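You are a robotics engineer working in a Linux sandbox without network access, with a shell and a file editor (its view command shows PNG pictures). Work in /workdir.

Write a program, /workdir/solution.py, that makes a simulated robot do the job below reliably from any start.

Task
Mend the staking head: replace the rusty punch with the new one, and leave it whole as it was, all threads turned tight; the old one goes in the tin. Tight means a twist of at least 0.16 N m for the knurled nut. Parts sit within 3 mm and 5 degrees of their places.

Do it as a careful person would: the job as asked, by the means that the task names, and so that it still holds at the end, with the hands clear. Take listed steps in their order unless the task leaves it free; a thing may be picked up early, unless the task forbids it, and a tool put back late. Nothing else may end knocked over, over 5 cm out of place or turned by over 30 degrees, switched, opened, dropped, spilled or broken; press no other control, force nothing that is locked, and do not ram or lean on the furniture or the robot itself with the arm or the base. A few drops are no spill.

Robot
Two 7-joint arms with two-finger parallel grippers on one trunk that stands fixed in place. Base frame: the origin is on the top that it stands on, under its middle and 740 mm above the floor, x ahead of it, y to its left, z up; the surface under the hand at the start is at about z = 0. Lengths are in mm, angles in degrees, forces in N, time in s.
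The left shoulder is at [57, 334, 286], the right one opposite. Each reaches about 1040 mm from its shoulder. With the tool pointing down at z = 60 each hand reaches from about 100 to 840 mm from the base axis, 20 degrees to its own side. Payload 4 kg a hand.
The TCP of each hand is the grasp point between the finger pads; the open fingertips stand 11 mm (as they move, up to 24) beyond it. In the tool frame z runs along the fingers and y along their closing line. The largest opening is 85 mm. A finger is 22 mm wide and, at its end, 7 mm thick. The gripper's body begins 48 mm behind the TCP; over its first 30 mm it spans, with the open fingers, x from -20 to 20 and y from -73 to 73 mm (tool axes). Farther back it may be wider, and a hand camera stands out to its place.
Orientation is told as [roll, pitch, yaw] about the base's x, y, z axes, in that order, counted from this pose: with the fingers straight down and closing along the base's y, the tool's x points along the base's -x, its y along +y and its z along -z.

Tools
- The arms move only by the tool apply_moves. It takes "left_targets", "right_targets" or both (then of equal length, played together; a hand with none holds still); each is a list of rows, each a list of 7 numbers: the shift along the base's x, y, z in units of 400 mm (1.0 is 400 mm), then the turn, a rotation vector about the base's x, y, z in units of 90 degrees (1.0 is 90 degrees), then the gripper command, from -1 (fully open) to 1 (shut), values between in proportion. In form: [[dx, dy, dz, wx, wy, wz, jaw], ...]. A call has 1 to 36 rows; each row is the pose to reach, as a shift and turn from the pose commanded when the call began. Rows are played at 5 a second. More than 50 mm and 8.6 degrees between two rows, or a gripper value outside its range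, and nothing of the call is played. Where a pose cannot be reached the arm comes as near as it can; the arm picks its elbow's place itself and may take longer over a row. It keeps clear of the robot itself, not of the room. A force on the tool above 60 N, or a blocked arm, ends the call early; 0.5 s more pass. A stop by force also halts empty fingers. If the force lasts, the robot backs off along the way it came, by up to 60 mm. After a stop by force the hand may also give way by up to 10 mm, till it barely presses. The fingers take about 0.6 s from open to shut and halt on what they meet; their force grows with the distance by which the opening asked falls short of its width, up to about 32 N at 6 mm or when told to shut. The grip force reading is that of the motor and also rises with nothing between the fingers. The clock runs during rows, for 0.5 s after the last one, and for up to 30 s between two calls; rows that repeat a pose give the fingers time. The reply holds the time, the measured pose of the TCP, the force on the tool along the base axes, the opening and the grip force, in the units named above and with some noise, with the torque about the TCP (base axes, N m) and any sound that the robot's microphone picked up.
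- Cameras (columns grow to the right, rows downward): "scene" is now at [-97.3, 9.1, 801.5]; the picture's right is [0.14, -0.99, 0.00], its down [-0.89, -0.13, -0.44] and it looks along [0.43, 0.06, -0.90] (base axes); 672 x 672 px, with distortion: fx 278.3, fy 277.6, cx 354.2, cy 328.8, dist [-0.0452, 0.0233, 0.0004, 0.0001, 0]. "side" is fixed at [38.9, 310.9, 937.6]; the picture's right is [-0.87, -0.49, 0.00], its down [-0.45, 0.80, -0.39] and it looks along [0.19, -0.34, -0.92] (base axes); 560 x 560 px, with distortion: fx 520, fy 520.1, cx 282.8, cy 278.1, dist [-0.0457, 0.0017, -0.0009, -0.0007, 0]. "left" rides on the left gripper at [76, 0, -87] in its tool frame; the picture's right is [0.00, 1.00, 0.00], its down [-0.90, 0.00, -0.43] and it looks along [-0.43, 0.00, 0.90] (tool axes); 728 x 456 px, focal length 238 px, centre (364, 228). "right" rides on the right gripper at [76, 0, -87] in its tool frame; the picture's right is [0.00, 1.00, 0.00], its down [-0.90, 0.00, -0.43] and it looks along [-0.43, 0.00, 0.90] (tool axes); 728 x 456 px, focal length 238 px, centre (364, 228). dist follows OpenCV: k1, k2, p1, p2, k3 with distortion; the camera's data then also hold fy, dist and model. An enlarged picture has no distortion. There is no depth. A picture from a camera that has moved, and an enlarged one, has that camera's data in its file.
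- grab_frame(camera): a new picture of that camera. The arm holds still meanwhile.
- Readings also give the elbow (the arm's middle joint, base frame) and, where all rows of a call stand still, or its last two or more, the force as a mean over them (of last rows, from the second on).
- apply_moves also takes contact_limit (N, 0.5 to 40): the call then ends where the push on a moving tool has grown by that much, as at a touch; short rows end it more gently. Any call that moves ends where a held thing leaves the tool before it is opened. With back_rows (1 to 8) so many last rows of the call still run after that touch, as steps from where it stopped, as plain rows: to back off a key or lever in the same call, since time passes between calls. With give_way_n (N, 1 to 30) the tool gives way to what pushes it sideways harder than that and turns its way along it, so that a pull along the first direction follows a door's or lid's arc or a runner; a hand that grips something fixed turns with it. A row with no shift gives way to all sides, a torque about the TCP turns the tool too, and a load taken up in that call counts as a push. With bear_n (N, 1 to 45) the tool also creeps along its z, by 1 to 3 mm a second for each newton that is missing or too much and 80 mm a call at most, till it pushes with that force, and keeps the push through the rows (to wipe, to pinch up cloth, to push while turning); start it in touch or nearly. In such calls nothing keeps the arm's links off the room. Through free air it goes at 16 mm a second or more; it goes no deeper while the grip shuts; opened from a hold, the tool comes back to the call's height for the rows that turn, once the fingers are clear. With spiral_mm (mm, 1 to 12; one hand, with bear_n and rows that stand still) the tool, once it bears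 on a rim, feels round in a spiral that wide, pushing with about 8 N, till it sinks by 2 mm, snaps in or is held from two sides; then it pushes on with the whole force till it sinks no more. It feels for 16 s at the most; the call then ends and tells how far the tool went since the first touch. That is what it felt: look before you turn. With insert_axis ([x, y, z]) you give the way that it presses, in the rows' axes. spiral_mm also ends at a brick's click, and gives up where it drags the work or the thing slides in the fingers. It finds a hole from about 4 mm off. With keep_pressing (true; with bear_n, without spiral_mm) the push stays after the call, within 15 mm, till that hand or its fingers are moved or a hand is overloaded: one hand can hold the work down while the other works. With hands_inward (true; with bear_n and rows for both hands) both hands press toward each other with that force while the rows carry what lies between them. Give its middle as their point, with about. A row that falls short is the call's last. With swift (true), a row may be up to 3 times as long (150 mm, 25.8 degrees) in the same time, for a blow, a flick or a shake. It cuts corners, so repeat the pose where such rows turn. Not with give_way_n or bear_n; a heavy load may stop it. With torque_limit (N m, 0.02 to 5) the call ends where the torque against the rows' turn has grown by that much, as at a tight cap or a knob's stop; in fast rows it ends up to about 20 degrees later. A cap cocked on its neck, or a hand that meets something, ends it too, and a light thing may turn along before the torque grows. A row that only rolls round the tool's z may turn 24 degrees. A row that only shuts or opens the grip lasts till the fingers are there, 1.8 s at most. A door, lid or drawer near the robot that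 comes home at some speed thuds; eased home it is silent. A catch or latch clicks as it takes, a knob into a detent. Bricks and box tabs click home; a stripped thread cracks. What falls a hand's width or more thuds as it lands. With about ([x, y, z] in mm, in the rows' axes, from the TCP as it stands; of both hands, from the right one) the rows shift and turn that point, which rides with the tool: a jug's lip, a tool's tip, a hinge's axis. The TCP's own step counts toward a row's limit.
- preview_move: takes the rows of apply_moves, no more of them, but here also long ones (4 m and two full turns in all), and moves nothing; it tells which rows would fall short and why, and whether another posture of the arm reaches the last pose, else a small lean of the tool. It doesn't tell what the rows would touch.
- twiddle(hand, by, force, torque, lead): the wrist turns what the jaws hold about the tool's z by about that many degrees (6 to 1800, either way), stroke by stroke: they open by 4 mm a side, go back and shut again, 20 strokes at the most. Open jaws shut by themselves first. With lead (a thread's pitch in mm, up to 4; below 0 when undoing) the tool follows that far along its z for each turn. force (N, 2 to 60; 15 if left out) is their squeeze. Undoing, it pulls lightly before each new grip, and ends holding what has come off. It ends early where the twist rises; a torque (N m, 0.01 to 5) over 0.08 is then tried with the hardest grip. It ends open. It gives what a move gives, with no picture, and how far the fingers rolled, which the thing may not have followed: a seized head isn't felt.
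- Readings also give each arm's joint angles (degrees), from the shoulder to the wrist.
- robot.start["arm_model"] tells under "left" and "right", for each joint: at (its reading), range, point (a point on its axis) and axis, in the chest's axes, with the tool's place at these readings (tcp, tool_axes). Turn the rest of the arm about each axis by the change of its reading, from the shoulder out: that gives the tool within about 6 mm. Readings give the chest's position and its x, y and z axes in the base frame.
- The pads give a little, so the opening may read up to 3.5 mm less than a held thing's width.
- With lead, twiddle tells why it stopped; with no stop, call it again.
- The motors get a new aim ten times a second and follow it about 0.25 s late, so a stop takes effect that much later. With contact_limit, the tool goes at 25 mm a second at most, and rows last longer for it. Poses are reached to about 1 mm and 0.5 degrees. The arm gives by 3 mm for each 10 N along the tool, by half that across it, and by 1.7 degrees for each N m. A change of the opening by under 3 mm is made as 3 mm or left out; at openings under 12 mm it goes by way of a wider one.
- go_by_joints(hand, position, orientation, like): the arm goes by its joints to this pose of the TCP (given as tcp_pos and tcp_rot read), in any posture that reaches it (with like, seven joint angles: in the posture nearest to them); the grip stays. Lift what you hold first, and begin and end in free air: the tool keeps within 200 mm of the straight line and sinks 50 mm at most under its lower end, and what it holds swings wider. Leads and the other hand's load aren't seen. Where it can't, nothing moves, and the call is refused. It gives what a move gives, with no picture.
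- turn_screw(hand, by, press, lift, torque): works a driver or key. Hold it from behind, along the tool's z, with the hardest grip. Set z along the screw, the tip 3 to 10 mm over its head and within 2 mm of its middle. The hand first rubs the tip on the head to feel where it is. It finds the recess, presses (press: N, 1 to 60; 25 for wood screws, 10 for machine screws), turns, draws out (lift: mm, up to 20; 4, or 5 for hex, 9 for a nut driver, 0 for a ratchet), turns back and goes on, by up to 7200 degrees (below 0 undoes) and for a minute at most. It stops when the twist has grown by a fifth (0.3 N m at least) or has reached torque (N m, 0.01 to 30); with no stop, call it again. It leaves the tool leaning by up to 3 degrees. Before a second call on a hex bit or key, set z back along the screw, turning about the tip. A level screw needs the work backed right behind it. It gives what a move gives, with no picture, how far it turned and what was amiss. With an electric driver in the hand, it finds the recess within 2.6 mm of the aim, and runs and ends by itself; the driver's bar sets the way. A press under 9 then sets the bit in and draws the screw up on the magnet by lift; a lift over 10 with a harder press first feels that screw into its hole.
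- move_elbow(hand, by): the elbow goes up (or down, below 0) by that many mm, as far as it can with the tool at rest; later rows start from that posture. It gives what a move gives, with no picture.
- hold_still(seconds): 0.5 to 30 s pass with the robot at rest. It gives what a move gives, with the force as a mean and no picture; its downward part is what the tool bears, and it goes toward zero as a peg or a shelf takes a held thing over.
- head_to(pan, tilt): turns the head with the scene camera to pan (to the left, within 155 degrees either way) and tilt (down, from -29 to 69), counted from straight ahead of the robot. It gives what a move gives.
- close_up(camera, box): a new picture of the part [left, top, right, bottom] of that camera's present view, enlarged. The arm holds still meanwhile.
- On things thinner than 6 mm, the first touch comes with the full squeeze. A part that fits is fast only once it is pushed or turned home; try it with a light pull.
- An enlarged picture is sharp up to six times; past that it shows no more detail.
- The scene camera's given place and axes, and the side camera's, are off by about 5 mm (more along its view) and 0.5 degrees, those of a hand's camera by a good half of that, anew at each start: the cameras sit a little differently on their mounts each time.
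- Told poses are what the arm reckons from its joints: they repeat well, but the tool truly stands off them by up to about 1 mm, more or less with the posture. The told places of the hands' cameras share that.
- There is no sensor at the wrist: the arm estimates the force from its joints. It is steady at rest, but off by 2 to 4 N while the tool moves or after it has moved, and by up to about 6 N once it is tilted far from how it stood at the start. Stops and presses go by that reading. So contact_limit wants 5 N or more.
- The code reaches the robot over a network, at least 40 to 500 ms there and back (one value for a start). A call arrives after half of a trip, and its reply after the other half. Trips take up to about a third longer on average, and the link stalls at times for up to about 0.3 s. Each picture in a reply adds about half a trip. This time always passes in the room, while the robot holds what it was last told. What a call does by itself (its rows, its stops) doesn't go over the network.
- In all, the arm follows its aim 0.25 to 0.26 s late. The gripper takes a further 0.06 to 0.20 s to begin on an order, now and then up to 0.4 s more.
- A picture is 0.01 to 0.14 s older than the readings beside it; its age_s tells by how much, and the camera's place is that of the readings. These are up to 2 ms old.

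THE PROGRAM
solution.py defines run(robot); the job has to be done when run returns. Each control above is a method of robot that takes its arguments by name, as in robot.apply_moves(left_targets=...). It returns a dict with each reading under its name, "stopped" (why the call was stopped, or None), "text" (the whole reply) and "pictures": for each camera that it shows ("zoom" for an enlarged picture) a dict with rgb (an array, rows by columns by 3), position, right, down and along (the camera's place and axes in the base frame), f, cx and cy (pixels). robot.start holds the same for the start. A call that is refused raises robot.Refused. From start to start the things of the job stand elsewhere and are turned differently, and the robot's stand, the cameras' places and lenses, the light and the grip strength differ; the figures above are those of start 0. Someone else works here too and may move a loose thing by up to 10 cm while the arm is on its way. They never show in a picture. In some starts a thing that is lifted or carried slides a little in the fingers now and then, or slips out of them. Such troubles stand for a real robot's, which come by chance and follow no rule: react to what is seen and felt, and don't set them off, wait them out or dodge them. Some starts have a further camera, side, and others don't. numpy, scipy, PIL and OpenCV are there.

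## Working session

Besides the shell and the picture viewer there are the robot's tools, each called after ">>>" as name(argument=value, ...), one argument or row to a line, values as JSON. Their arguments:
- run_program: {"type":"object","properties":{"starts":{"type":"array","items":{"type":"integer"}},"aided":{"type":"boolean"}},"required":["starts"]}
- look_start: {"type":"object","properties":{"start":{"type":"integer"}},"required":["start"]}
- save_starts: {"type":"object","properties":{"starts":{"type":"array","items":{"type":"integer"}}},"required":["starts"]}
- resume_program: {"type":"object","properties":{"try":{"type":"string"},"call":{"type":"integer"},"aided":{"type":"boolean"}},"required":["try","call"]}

Start 0 reads:
clock: 0.0
left_tcp_pos: [403.3, 220.6, 290.5]
left_tcp_rot: [0.0, 0.0, 0.0]
left_contact_force: [0.0, 0.0, 0.0]
left_ft_torque: [0.0, 0.0, 0.0]
left_grip_width: 85.2
left_grasp_force: 0.0
left_joint angles: [-38.3, 30.2, -84.6, 98.7, 30.6, 79.8, 128.5]
left_elbow: [215.0, 465.9, 652.8]
right_tcp_pos: [345.4, -149.5, 393.5]
right_tcp_rot: [0.0, 0.0, 0.0]
right_contact_force: [0.0, 0.0, 0.0]
right_ft_torque: [0.0, 0.0, 0.0]
right_grip_width: 85.2
right_grasp_force: 0.0
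right_joint angles: [15.0, 3.9, -18.5, 86.9, 1.2, 89.5, 146.5]
right_elbow: [87.0, -329.1, 706.0]
chest position: [-0.0, -0.0, 285.7]
chest axes: [[1.0, 0.0, 0.0], [0.0, 1.0, 0.0], [0.0, 0.0, 1.0]]
head pan, tilt: [8.3, 64.2]
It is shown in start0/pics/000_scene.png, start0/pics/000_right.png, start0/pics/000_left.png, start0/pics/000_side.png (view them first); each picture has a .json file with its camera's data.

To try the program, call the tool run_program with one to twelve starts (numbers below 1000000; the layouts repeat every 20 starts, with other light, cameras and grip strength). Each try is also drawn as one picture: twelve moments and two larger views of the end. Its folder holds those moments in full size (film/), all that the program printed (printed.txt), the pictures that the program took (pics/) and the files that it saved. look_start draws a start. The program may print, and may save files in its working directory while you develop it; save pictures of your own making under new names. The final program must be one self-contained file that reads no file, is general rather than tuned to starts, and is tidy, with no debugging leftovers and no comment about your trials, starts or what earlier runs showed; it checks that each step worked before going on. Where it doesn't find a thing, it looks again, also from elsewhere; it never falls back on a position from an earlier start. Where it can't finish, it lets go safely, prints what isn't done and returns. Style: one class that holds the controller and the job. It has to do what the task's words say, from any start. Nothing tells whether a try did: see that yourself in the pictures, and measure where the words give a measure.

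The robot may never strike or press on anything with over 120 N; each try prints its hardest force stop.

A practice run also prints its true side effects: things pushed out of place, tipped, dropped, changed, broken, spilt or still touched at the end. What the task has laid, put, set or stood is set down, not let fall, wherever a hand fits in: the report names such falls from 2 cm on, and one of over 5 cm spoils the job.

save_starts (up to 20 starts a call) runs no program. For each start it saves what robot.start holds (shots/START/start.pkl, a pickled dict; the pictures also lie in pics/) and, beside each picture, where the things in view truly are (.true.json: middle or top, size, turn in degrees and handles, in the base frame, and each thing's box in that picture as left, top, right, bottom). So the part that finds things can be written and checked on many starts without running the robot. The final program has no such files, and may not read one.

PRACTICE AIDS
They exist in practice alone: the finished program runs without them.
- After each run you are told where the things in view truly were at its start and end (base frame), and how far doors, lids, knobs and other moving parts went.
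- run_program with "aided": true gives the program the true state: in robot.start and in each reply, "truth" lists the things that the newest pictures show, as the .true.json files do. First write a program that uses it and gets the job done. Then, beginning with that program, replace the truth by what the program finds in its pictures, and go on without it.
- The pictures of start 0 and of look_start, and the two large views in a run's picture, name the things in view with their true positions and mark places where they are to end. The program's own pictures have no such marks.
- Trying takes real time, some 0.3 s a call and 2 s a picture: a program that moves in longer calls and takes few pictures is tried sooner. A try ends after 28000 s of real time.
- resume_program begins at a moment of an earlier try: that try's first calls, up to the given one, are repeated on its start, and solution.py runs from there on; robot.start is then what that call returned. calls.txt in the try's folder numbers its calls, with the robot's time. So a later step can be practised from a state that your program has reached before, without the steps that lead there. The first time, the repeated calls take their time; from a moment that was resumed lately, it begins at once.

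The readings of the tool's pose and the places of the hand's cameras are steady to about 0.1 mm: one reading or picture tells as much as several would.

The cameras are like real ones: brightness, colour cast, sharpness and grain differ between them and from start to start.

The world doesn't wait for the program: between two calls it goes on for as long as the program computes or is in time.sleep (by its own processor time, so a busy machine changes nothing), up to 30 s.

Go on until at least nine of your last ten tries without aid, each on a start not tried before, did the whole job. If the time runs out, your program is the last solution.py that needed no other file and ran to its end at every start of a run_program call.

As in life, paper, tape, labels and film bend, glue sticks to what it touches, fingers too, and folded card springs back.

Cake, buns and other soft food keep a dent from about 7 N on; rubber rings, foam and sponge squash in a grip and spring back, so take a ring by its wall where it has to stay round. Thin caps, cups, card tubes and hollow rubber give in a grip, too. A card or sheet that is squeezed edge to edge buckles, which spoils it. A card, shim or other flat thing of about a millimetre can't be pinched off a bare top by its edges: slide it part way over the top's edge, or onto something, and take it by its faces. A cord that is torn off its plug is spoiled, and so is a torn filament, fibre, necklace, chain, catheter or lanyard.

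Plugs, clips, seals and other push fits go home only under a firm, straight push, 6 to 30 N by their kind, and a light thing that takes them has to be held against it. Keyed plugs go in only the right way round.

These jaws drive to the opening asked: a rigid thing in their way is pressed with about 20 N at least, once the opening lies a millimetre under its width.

```bash
cd /workdir; ls -laR . | head -50; cat start0/pics/*.json; nproc; free -g; python3 -V
```

```text
.:
total 16
drwxr-xr-x  4 agent agent 4096 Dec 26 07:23 .
drwxr-xr-x 22 root  root  4096 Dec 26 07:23 ..
drwxr-xr-x  2 agent agent 4096 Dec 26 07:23 pics
drwxr-xr-x  3 agent agent 4096 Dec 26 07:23 start0

./pics:
total 8
drwxr-xr-x 2 agent agent 4096 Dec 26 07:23 .
drwxr-xr-x 4 agent agent 4096 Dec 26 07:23 ..

./start0:
total 12
drwxr-xr-x 3 agent agent 4096 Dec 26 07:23 .
drwxr-xr-x 4 agent agent 4096 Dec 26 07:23 ..
drwxr-xr-x 2 agent agent 4096 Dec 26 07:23 pics

./start0/pics:
total 1820
drwxr-xr-x 2 agent agent   4096 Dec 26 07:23 .
drwxr-xr-x 3 agent agent   4096 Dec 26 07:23 ..
-rw-r--r-- 1 agent agent    192 Jan  1  1970 000_left.json
-rw-r--r-- 1 agent agent 422321 Jan  1  1970 000_left.png
-rw-r--r-- 1 agent agent    192 Jan  1  1970 000_right.json
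-rw-r--r-- 1 agent agent 424360 Jan  1  1970 000_right.png
-rw-r--r-- 1 agent agent    267 Jan  1  1970 000_scene.json
-rw-r--r-- 1 agent agent 513918 Jan  1  1970 000_scene.png
-rw-r--r-- 1 agent agent    274 Jan  1  1970 000_side.json
-rw-r--r-- 1 agent agent 469016 Jan  1  1970 000_side.png
{"position": [326.6, 220.4, 377.2], "right": [-0.0013, 1.0, 0.0001], "down": [0.9027, 0.0011, 0.4304], "along": [0.4304, 0.0007, -0.9027], "f": 237.7, "cx": 364.0, "cy": 228.0, "age_s": 0.018}{"position": [269.2, -149.6, 480.8], "right": [-0.0007, 1.0, -0.0004], "down": [0.9021, 0.0008, 0.4314], "along": [0.4314, -0.0, -0.9021], "f": 237.7, "cx": 364.0, "cy": 228.0, "age_s": 0.031}{"position": [-97.3, 9.1, 801.5], "right": [0.1443, -0.9895, 0.0], "down": [-0.8905, -0.1298, -0.436], "along": [0.4314, 0.0629, -0.9], "f": 278.3, "cx": 354.2, "cy": 328.8, "fy": 277.6, "dist": [-0.0452, 0.0233, 0.0004, 0.0001, 0], "model": "radial", "age_s": 0.021}{"position": [38.9, 310.9, 937.6], "right": [-0.872, -0.4895, 0.0], "down": [-0.4497, 0.8011, -0.3949], "along": [0.1933, -0.3443, -0.9187], "f": 520.0, "cx": 282.8, "cy": 278.1, "fy": 520.1, "dist": [-0.0457, 0.0017, -0.0009, -0.0007, 0], "model": "radial", "age_s": 0.039}2
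               total        used        free      shared  buff/cache   available
Mem:               3           0           3           0           0           3
Swap:              0           0           0
Python 3.13.15
```

View /workdir/start0/pics/000_scene.png

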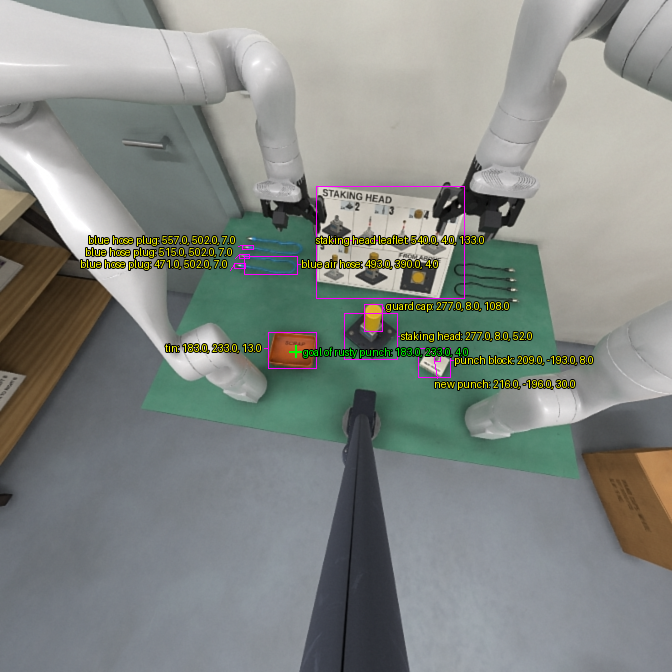

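View /workdir/start0/pics/000_right.png

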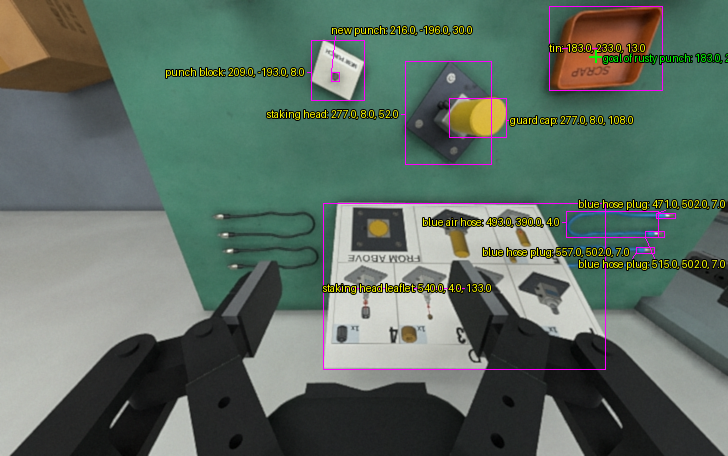

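View /workdir/start0/pics/000_left.png

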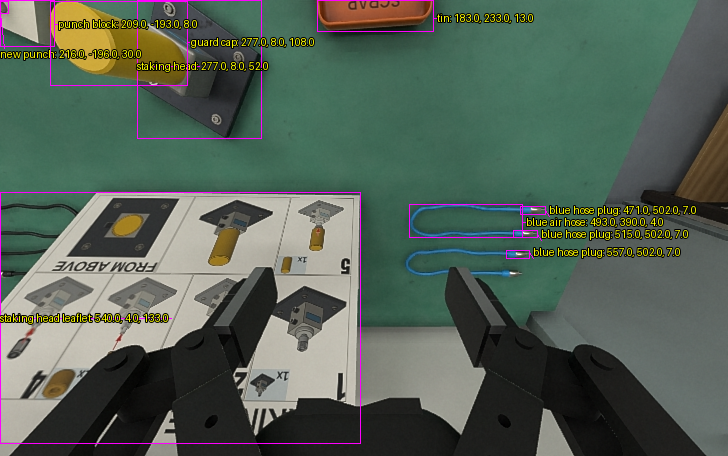

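View /workdir/start0/pics/000_side.png

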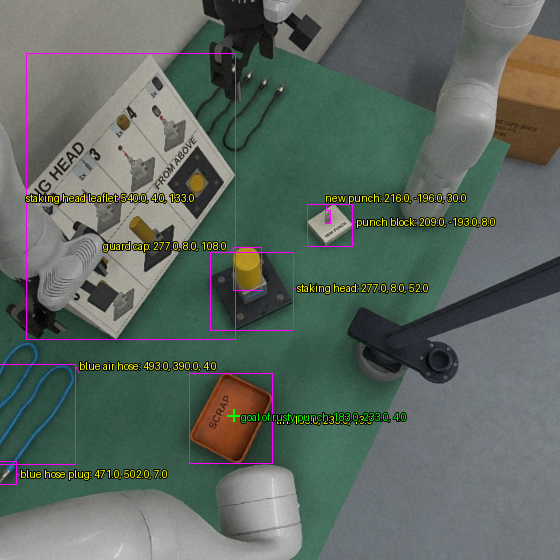

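>>> save_starts(
  starts=[0,1,2,3,4,5,6,7,8,9,10,11,12,13,14,15,16,17,18,19],
)

```text
shots/0: start.pkl, pics/000_scene.true.json, pics/000_right.true.json, pics/000_left.true.json, pics/000_side.true.json
shots/1: start.pkl, pics/000_scene.true.json, pics/000_right.true.json, pics/000_left.true.json, pics/000_side.true.json
shots/2: start.pkl, pics/000_scene.true.json, pics/000_right.true.json, pics/000_left.true.json, pics/000_side.true.json
shots/3: start.pkl, pics/000_scene.true.json, pics/000_right.true.json, pics/000_left.true.json, pics/000_side.true.json
shots/4: start.pkl, pics/000_scene.true.json, pics/000_right.true.json, pics/000_left.true.json, pics/000_side.true.json
shots/5: start.pkl, pics/000_scene.true.json, pics/000_right.true.json, pics/000_left.true.json, pics/000_side.true.json
shots/6: start.pkl, pics/000_scene.true.json, pics/000_right.true.json, pics/000_left.true.json, pics/000_side.true.json
shots/7: start.pkl, pics/000_scene.true.json, pics/000_right.true.json, pics/000_left.true.json, pics/000_side.true.json
shots/8: start.pkl, pics/000_scene.true.json, pics/000_right.true.json, pics/000_left.true.json, pics/000_side.true.json
shots/9: start.pkl, pics/000_scene.true.json, pics/000_right.true.json, pics/000_left.true.json, pics/000_side.true.json
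shots/10: start.pkl, pics/000_scene.true.json, pics/000_right.true.json, pics/000_left.true.json, pics/000_side.true.json
shots/11: start.pkl, pics/000_scene.true.json, pics/000_right.true.json, pics/000_left.true.json, pics/000_side.true.json
shots/12: start.pkl, pics/000_scene.true.json, pics/000_right.true.json, pics/000_left.true.json, pics/000_side.true.json
shots/13: start.pkl, pics/000_scene.true.json, pics/000_right.true.json, pics/000_left.true.json, pics/000_side.true.json
shots/14: start.pkl, pics/000_scene.true.json, pics/000_right.true.json, pics/000_left.true.json, pics/000_side.true.json
shots/15: start.pkl, pics/000_scene.true.json, pics/000_right.true.json, pics/000_left.true.json, pics/000_side.true.json
shots/16: start.pkl, pics/000_scene.true.json, pics/000_right.true.json, pics/000_left.true.json, pics/000_side.true.json
shots/17: start.pkl, pics/000_scene.true.json, pics/000_right.true.json, pics/000_left.true.json, pics/000_side.true.json
shots/18: start.pkl, pics/000_scene.true.json, pics/000_right.true.json, pics/000_left.true.json, pics/000_side.true.json
shots/19: start.pkl, pics/000_scene.true.json, pics/000_right.true.json, pics/000_left.true.json, pics/000_side.true.json
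```

```bash
cd /workdir; cat > solution.py <<'EOF'
import numpy as np
from PIL import Image
def run(robot):
    s = robot.start
    print({k: (v if k not in ('pictures',) else list(v)) for k, v in s.items()})
    print([m for m in dir(robot) if not m.startswith('_')])
    r = robot.close_up(camera='scene', box=[310,180,470,305])
    print(r['text'])
    r = robot.close_up(camera='scene', box=[315,190,395,250])
    r = robot.close_up(camera='scene', box=[385,190,465,250])
    r = robot.close_up(camera='scene', box=[315,240,395,300])
    r = robot.close_up(camera='scene', box=[385,240,465,300])
    r = robot.close_up(camera='right', box=[320,200,620,380])
    r = robot.close_up(camera='right', box=[400,50,520,170])
    r = robot.close_up(camera='right', box=[300,30,380,110])
    r = robot.close_up(camera='left', box=[0,190,360,430])
    print({k: (v if k not in ('pictures',) else {c: {a: (b if a!='rgb' else b.shape) for a,b in p.items()} for c,p in v.items()}) for k, v in r.items()})
EOF
```

```text
(no output)
```

>>> run_program(
  starts=[0],
  aided=true,
)

```text
start 0: the program ran to its end; ended at 3 s after 9 calls; force stops 0; side effects: none; picture: runs/002_start0/film.png
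truly, at the start (base frame, mm): staking head middle [277.0, 8.0, 52.0], turned -124.0 degrees; new punch middle [216.0, -196.0, 30.0], turned -114.0 degrees; guard cap middle [277.0, 8.0, 108.0], turned -124.0 degrees; tin top [183.0, 233.0, 4.0], turned -87.0 degrees; staking head leaflet middle [540.0, 4.0, 133.0], turned -91.0 degrees; blue air hose middle [493.0, 390.0, 4.0]; tin middle [183.0, 233.0, 13.0], turned -87.0 degrees; blue hose plug middle [471.0, 502.0, 7.0], turned 180.0 degrees; punch block middle [209.0, -193.0, 8.0], turned -114.0 degrees; blue hose plug middle [515.0, 502.0, 7.0], turned -180.0 degrees; blue hose plug middle [557.0, 502.0, 7.0], turned -180.0 degrees
truly, at the end (base frame, mm): staking head middle [277.0, 8.0, 52.0], turned -124.0 degrees; new punch middle [216.0, -196.0, 30.0], turned -114.0 degrees; guard cap middle [277.0, 8.0, 108.0], turned -124.0 degrees; tin top [183.0, 233.0, 4.0], turned -87.0 degrees; staking head leaflet middle [540.0, 4.0, 133.0], turned -91.0 degrees; blue air hose middle [493.0, 390.0, 4.0]; tin middle [183.0, 233.0, 13.0], turned -87.0 degrees; blue hose plug middle [471.0, 502.0, 7.0], turned 180.0 degrees; punch block middle [209.0, -193.0, 8.0], turned -114.0 degrees; blue hose plug middle [515.0, 502.0, 7.0], turned -180.0 degrees; blue hose plug middle [557.0, 502.0, 7.0], turned -180.0 degrees
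61.4, -335.2, 0.0], [76.8, -337.7, 209.9], [86.9, -328.7, 420.0], [257.2, -208.3, 418.2], [345.5, -149.7, 417.2], [345.4, -149.5, 249.7]], 'axis': [[0.0, 0.0, 1.0], [-0.2587, 0.966, 0.0], [-0.0652, -0.0175, -0.9977], [-0.5517, 0.8338, 0.0215], [-0.8338, -0.552, 0.0094], [-0.552, 0.8339, 0.0001], [-0.0001, -0.0001, 1.0]], 'slides': [False, False, False, False, False, False, False], 'tcp': [345.4, -149.5, 107.7], 'tool_axes': [[-1.0, 0.0001, -0.0001], [0.0001, 1.0, 0.0001], [0.0001, 0.0001, -1.0]]}}}
['Refused', 'start']
4.14 times; it has an f, cx and cy of its own
{'stopped': None, 'text': '1.90 times; it has an f, cx and cy of its own', '1.90 times; it has an f, cx and cy of its own': '', 'truth': [{'name': 'staking head', 'centre': [277.0, 8.0, 52.0], 'size': [120.0, 120.0, 104.0], 'yaw': -124.0, 'tilt': 0, 'foot_top_z': [0.0, 104.0]}, {'name': 'new punch', 'centre': [216.0, -196.0, 30.0], 'size': [10.0, 10.0, 48.0], 'yaw': -114.0, 'tilt': 0, 'foot_top_z': [6.0, 54.0]}, {'name': 'guard cap', 'centre': [277.0, 8.0, 108.0], 'size': [45.0, 45.0, 84.0], 'yaw': -124.0, 'tilt': 0, 'foot_top_z': [66.0, 150.0]}, {'name': 'tin', 'top': [183.0, 233.0, 4.0], 'size': [114.0, 84.0], 'yaw': -87.0}, {'name': 'staking head leaflet', 'centre': [540.0, 4.0, 133.0], 'size': [420.0, 193.0, 265.0], 'yaw': -91.0, 'tilt': 0, 'foot_top_z': [0.0, 265.0]}, {'name': 'blue air hose', 'centre': [493.0, 390.0, 4.0], 'corners': [[471.0, 484.0, 7.0], [479.0, 310.0, 3.0], [508.0, 308.0, 3.0], [515.0, 484.0, 7.0]], 'top_z': 7.0}, {'name': 'tin', 'centre': [183.0, 233.0, 13.0], 'size': [130.0, 100.0, 25.0], 'yaw': -87.0, 'tilt': 0, 'foot_top_z': [0.0, 25.0]}, {'name': 'blue hose plug', 'centre': [471.0, 502.0, 7.0], 'size': [14.0, 14.0, 40.0], 'yaw': 180.0, 'tilt': 90, 'foot_top_z': [0.0, 14.0]}, {'name':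 'punch block', 'centre': [209.0, -193.0, 8.0], 'size': [70.0, 60.0, 16.0], 'yaw': -114.0, 'tilt': 0, 'foot_top_z': [0.0, 16.0]}, {'name': 'blue hose plug', 'centre': [515.0, 502.0, 7.0], 'size': [14.0, 14.0, 40.0], 'yaw': -180.0, 'tilt': 90, 'foot_top_z': [0.0, 14.0]}, {'name': 'blue hose plug', 'centre': [557.0, 502.0, 7.0], 'size': [14.0, 14.0, 40.0], 'yaw': -180.0, 'tilt': 90, 'foot_top_z': [-1.0, 15.0]}], 'pictures': {'zoom': {'position': array([326.6, 220.5, 377.2]), 'right': array([-1.3e-03,  1.0e+00,  2.0e-04]), 'down': array([0.9027, 0.0011, 0.4304]), 'along': array([ 4.304e-01,  7.000e-04, -9.027e-01]), 'f': 451.7, 'cx': 691.6, 'cy': 72.2, 'age_s': 0.02, 'rgb': (456, 728, 3)}}}
```

```bash
cd /workdir; ls -R runs/002_start0; cat runs/002_start0/printed.txt | head -c 6000; cat runs/002_start0/calls.txt; cat shots/0/pics/000_scene.true.json
```

```text
runs/002_start0:
calls.txt
film
film.png
pics
printed.txt
solution.py

runs/002_start0/film:
00_0s.png
01_0s.png
02_0s.png
03_0s.png
04_0s.png
05_0s.png
06_3s.png
07_3s.png
08_3s.png
09_3s.png
10_3s.png
11_3s.png

runs/002_start0/pics:
000_left.json
000_left.png
000_right.json
000_right.png
000_scene.json
000_scene.png
000_side.json
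000_side.png
001_zoom.json
001_zoom.png
002_zoom.json
002_zoom.png
003_zoom.json
003_zoom.png
004_zoom.json
004_zoom.png
005_zoom.json
005_zoom.png
006_zoom.json
006_zoom.png
007_zoom.json
007_zoom.png
008_zoom.json
008_zoom.png
009_zoom.json
009_zoom.png
{'stopped': None, 'text': 'clock: 0.0\nleft_tcp_pos: [403.3, 220.6, 290.5]\nleft_tcp_rot: [0.0, 0.0, 0.0]\nleft_contact_force: [0.0, 0.0, 0.0]\nleft_ft_torque: [0.0, 0.0, 0.0]\nleft_grip_width: 85.2\nleft_grasp_force: 0.0\nleft_joint angles: [-38.3, 30.2, -84.6, 98.7, 30.6, 79.8, 128.5]\nleft_elbow: [215.0, 465.9, 652.8]\nright_tcp_pos: [345.4, -149.5, 393.5]\nright_tcp_rot: [0.0, 0.0, 0.0]\nright_contact_force: [0.0, 0.0, 0.0]\nright_ft_torque: [0.0, 0.0, 0.0]\nright_grip_width: 85.2\nright_grasp_force: 0.0\nright_joint angles: [15.0, 3.9, -18.5, 86.9, 1.2, 89.5, 146.5]\nright_elbow: [87.0, -329.1, 706.0]\nchest position: [-0.0, -0.0, 285.7]\nchest axes: [[1.0, 0.0, 0.0], [0.0, 1.0, 0.0], [0.0, 0.0, 1.0]]\nhead pan, tilt: [8.3, 64.2]', 'clock': 0.0, 'left_tcp_pos': [403.3, 220.6, 290.5], 'left_tcp_rot': [0.0, 0.0, 0.0], 'left_contact_force': [0.0, 0.0, 0.0], 'left_ft_torque': [0.0, 0.0, 0.0], 'left_grip_width': 85.2, 'left_grasp_force': 0.0, 'left_joint angles': [-38.3, 30.2, -84.6, 98.7, 30.6, 79.8, 128.5], 'left_elbow': [215.0, 465.9, 652.8], 'right_tcp_pos': [345.4, -149.5, 393.5], 'right_tcp_rot': [0.0, 0.0, 0.0], 'right_contact_force': [0.0, 0.0, 0.0], 'right_ft_torque': [0.0, 0.0, 0.0], 'right_grip_width': 85.2, 'right_grasp_force': 0.0, 'right_joint angles': [15.0, 3.9, -18.5, 86.9, 1.2, 89.5, 146.5], 'right_elbow': [87.0, -329.1, 706.0], 'chest position': [-0.0, -0.0, 285.7], 'chest axes': [[1.0, 0.0, 0.0], [0.0, 1.0, 0.0], [0.0, 0.0, 1.0]], 'head pan, tilt': [8.3, 64.2], 'truth': [{'name': 'staking head', 'centre':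 [277.0, 8.0, 52.0], 'size': [120.0, 120.0, 104.0], 'yaw': -124.0, 'tilt': 0, 'foot_top_z': [0.0, 104.0]}, {'name': 'new punch', 'centre': [216.0, -196.0, 30.0], 'size': [10.0, 10.0, 48.0], 'yaw': -114.0, 'tilt': 0, 'foot_top_z': [6.0, 54.0]}, {'name': 'guard cap', 'centre': [277.0, 8.0, 108.0], 'size': [45.0, 45.0, 84.0], 'yaw': -124.0, 'tilt': 0, 'foot_top_z': [66.0, 150.0]}, {'name': 'tin', 'top': [183.0, 233.0, 4.0], 'size': [114.0, 84.0], 'yaw': -87.0}, {'name': 'staking head leaflet', 'centre': [540.0, 4.0, 133.0], 'size': [420.0, 193.0, 265.0], 'yaw': -91.0, 'tilt': 0, 'foot_top_z': [0.0, 265.0]}, {'name': 'blue air hose', 'centre': [493.0, 390.0, 4.0], 'corners': [[471.0, 484.0, 7.0], [479.0, 310.0, 3.0], [508.0, 308.0, 3.0], [515.0, 484.0, 7.0]], 'top_z': 7.0}, {'name': 'tin', 'centre': [183.0, 233.0, 13.0], 'size': [130.0, 100.0, 25.0], 'yaw': -87.0, 'tilt': 0, 'foot_top_z': [0.0, 25.0]}, {'name': 'blue hose plug', 'centre': [471.0, 502.0, 7.0], 'size': [14.0, 14.0, 40.0], 'yaw': 180.0, 'tilt': 90, 'foot_top_z': [0.0, 14.0]}, {'name': 'punch block', 'centre': [209.0, -193.0, 8.0], 'size': [70.0, 60.0, 16.0], 'yaw': -114.0, 'tilt': 0, 'foot_top_z': [0.0, 16.0]}, {'name': 'blue hose plug', 'centre': [515.0, 502.0, 7.0], 'size': [14.0, 14.0, 40.0], 'yaw': -180.0, 'tilt': 90, 'foot_top_z': [0.0, 14.0]}, {'name': 'blue hose plug', 'centre': [557.0, 502.0, 7.0], 'size': [14.0, 14.0, 40.0], 'yaw': -180.0, 'tilt': 90, 'foot_top_z': [-1.0, 15.0]}], 'pictures': ['scene', 'right', 'left', 'side'], 'arm_model': {'left': {'at': [-38.26, 30.18, -84.55, 98.68, 30.55, 79.83, 128.52], 'range': [[-175.0, 175.0], [-126.0, 126.0], [-175.0, 175.0], [2.0, 145.0], [-175.0, 175.0], [-117.0, 117.0], [-175.0, 175.0]], 'point': [[60.0, 330.0, -128.3], [56.7, 334.2, 0.0], [135.8, 404.7, 181.9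], [214.9, 466.3, 367.0], [338.8, 302.1, 333.1], [403.7, 220.4, 314.3], [403.4, 220.5, 146.8]], 'axis': [[0.0, 0.0, -1.0], [-0.6192, 0.7853, 0.0], [0.3948, 0.3113, 0.8645], [0.617, 0.6074, -0.5004], [0.6134, -0.7695, -0.1777], [0.7819, 0.6234, -0.0002], [-0.0008, 0.0007, -1.0]], 'slides': [False, False, False, False, False, False, False], 'tcp': [403.3, 220.6, 4.8], 'tool_axes': [[-1.0, -0.0008, 0.0008], [-0.0008, 1.0, 0.0007], [-0.0008, 0.0007, -1.0]]}, 'right': {'at': [14.99, 3.87, -18.54, 86.87, 1.23, 89.45, 146.49], 'range': [[-175.0, 175.0], [-126.0, 126.0], [-175.0, 175.0], [2.0, 145.0], [-175.0, 175.0], [-117.0, 117.0], [-175.0, 175.0]], 'point': [[60.0, -330.0, -128.3], [61.4, -335.2, 0.0], [76.8, -337.7, 209.9], [86.9, -328.7, 420.0], [257.2, -208.3, 418.2], [345.5, -149.7, 417.2], [345.4, -149.5, 249.7]], 'axis': [[0.0, 0.0, 1.0], [-0.2587, 0.966, 0.0], [-0.0652, -0.0175, -0.9977], [-0.5517, 0.8338, 0.0215], [-0.8338, -0.552, 0.0094], [-0.552, 0.8339, 0.0001], [-0.0001, -0.0001, 1.0]], 'slides': [False, False, False, False, False, False, False], 'tcp': [345.4, -149.5, 107.7], 'tool_axes': [[-1.0, 0.0001, -0.0001], [0.0001, 1.0, 0.0001], [0.0001, 0.0001, -1.0]]}}}
['Refused', 'start']
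4.14 times; it has an f, cx and cy of its own
{'stopped': None, 'text': '1.90 times; it has an f, cx and cy of its own', '1.90 times; it has an f, cx and cy of its own': '', 'truth': [{'name': 'staking head', 'centre': [277.0, 8.0, 52.0], 'size': [120.0, 120.0, 104.0], 'yaw': -124.0, 'tilt': 0, 'foot_top_z': [0.0, 104.0]}, {'name': 'new punch', 'centre': [216.0, -196.0, 30.0], 'size': [10.0, 10.0, 48.0], 'yaw': -114.0, 'tilt': 0, 'foot_top_z': [6.0, 54.0]}, {'name': 'guard cap', 'centre': [277.0, 8.0, 108.0], 'size': [45.0, 45.0, 84.0], 'yaw': -124.0, 'tilt': 0, 'foot_top_z': [66.0, 150.0]}, {'name': 'tin', 'top': [183.0, 233.0, 4.0], 'size': [114.0, 84.0], 'yaw': -87.0}, {'name': 'staking head leaflet', 'centre': [540.0, 4.0, 133.0], 'size': [420.0, 193.0, 265.0], 'yaw': -91.0, 'tilt': 0, 'foot_top_z': [0.0, 265.0]}, {'name': 'blue air hose', 'centre': [493.0, 390.0, 4.0], 'corners': [[471.0, 484.0, 7.0], [479.0, 310.0, 3.0], [508.0, 308.0, 3.0], [515.0, 484.0, 7.0]], 'top_z': 7.0}, {'name': 'tin', 'centre': [183.0, 233.0, 13.0], 'size': [130.0, 100.0, 25.0], 'yaw': -87.0, 'tilt': 0, 'foot_top_z': [0.0, 25.0]}, {'name': 'blue hose plug', 'centre': [471.0, 502.0, 7.0], 'size': [14.0, 14.0, 40.0], 'yaw': 180.0, 'tilt': 90, 'foot_top_z': [0.0, 14.0]}, {'name': 'punch block', 'centre': [209.0, -193.0, 8.0], 'size': [70.0, 60.0, 16.0], 'yaw': -114.0, 'tilt': 0, 'foot_top_z': [0.0, 16.0]}, {'name': 'blue hose plug1 0.1 s close_up
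2 0.5 s close_up
3 0.7 s close_up
4 1.0 s close_up
5 1.3 s close_up
6 1.6 s close_up
7 1.9 s close_up
8 2.1 s close_up
9 2.4 s close_up
{"time_s": 0.0, "things": [{"name": "staking head", "centre": [277.0, 8.0, 52.0], "size": [120.0, 120.0, 104.0], "yaw": -124.0, "tilt": 0, "foot_top_z": [0.0, 104.0], "box": [344, 313, 397, 359]}, {"name": "new punch", "centre": [216.0, -196.0, 30.0], "size": [10.0, 10.0, 48.0], "yaw": -114.0, "tilt": 0, "foot_top_z": [6.0, 54.0], "box": [434, 354, 440, 361]}, {"name": "guard cap", "centre": [277.0, 8.0, 108.0], "size": [45.0, 45.0, 84.0], "yaw": -124.0, "tilt": 0, "foot_top_z": [66.0, 150.0], "box": [364, 304, 382, 331]}, {"name": "tin", "top": [183.0, 233.0, 4.0], "size": [114.0, 84.0], "yaw": -87.0}, {"name": "staking head leaflet", "centre": [540.0, 4.0, 133.0], "size": [420.0, 193.0, 265.0], "yaw": -91.0, "tilt": 0, "foot_top_z": [0.0, 265.0], "box": [316, 186, 464, 298]}, {"name": "blue air hose", "centre": [493.0, 390.0, 4.0], "corners": [[471.0, 484.0, 7.0], [479.0, 310.0, 3.0], [508.0, 308.0, 3.0], [515.0, 484.0, 7.0]], "top_z": 7.0, "box": [244, 256, 297, 274]}, {"name": "tin", "centre": [183.0, 233.0, 13.0], "size": [130.0, 100.0, 25.0], "yaw": -87.0, "tilt": 0, "foot_top_z": [0.0, 25.0], "box": [268, 332, 316, 368]}, {"name": "blue hose plug", "centre": [471.0, 502.0, 7.0], "size": [14.0, 14.0, 40.0], "yaw": 180.0, "tilt": 90, "foot_top_z": [0.0, 14.0], "box": [234, 263, 245, 268]}, {"name": "punch block", "centre": [209.0, -193.0, 8.0], "size": [70.0, 60.0, 16.0], "yaw": -114.0, "tilt": 0, "foot_top_z": [0.0, 16.0], "box": [418, 348, 450, 377]}, {"name": "blue hose plug", "centre": [515.0, 502.0, 7.0], "size": [14.0, 14.0, 40.0], "yaw": -180.0, "tilt": 90, "foot_top_z": [0.0, 14.0], "box": [239, 254, 249, 258]}, {"name": "blue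 hose plug", "centre": [557.0, 502.0, 7.0], "size": [14.0, 14.0, 40.0], "yaw": -180.0, "tilt": 90, "foot_top_z": [-1.0, 15.0], "box": [242, 245, 253, 249]}]}
```

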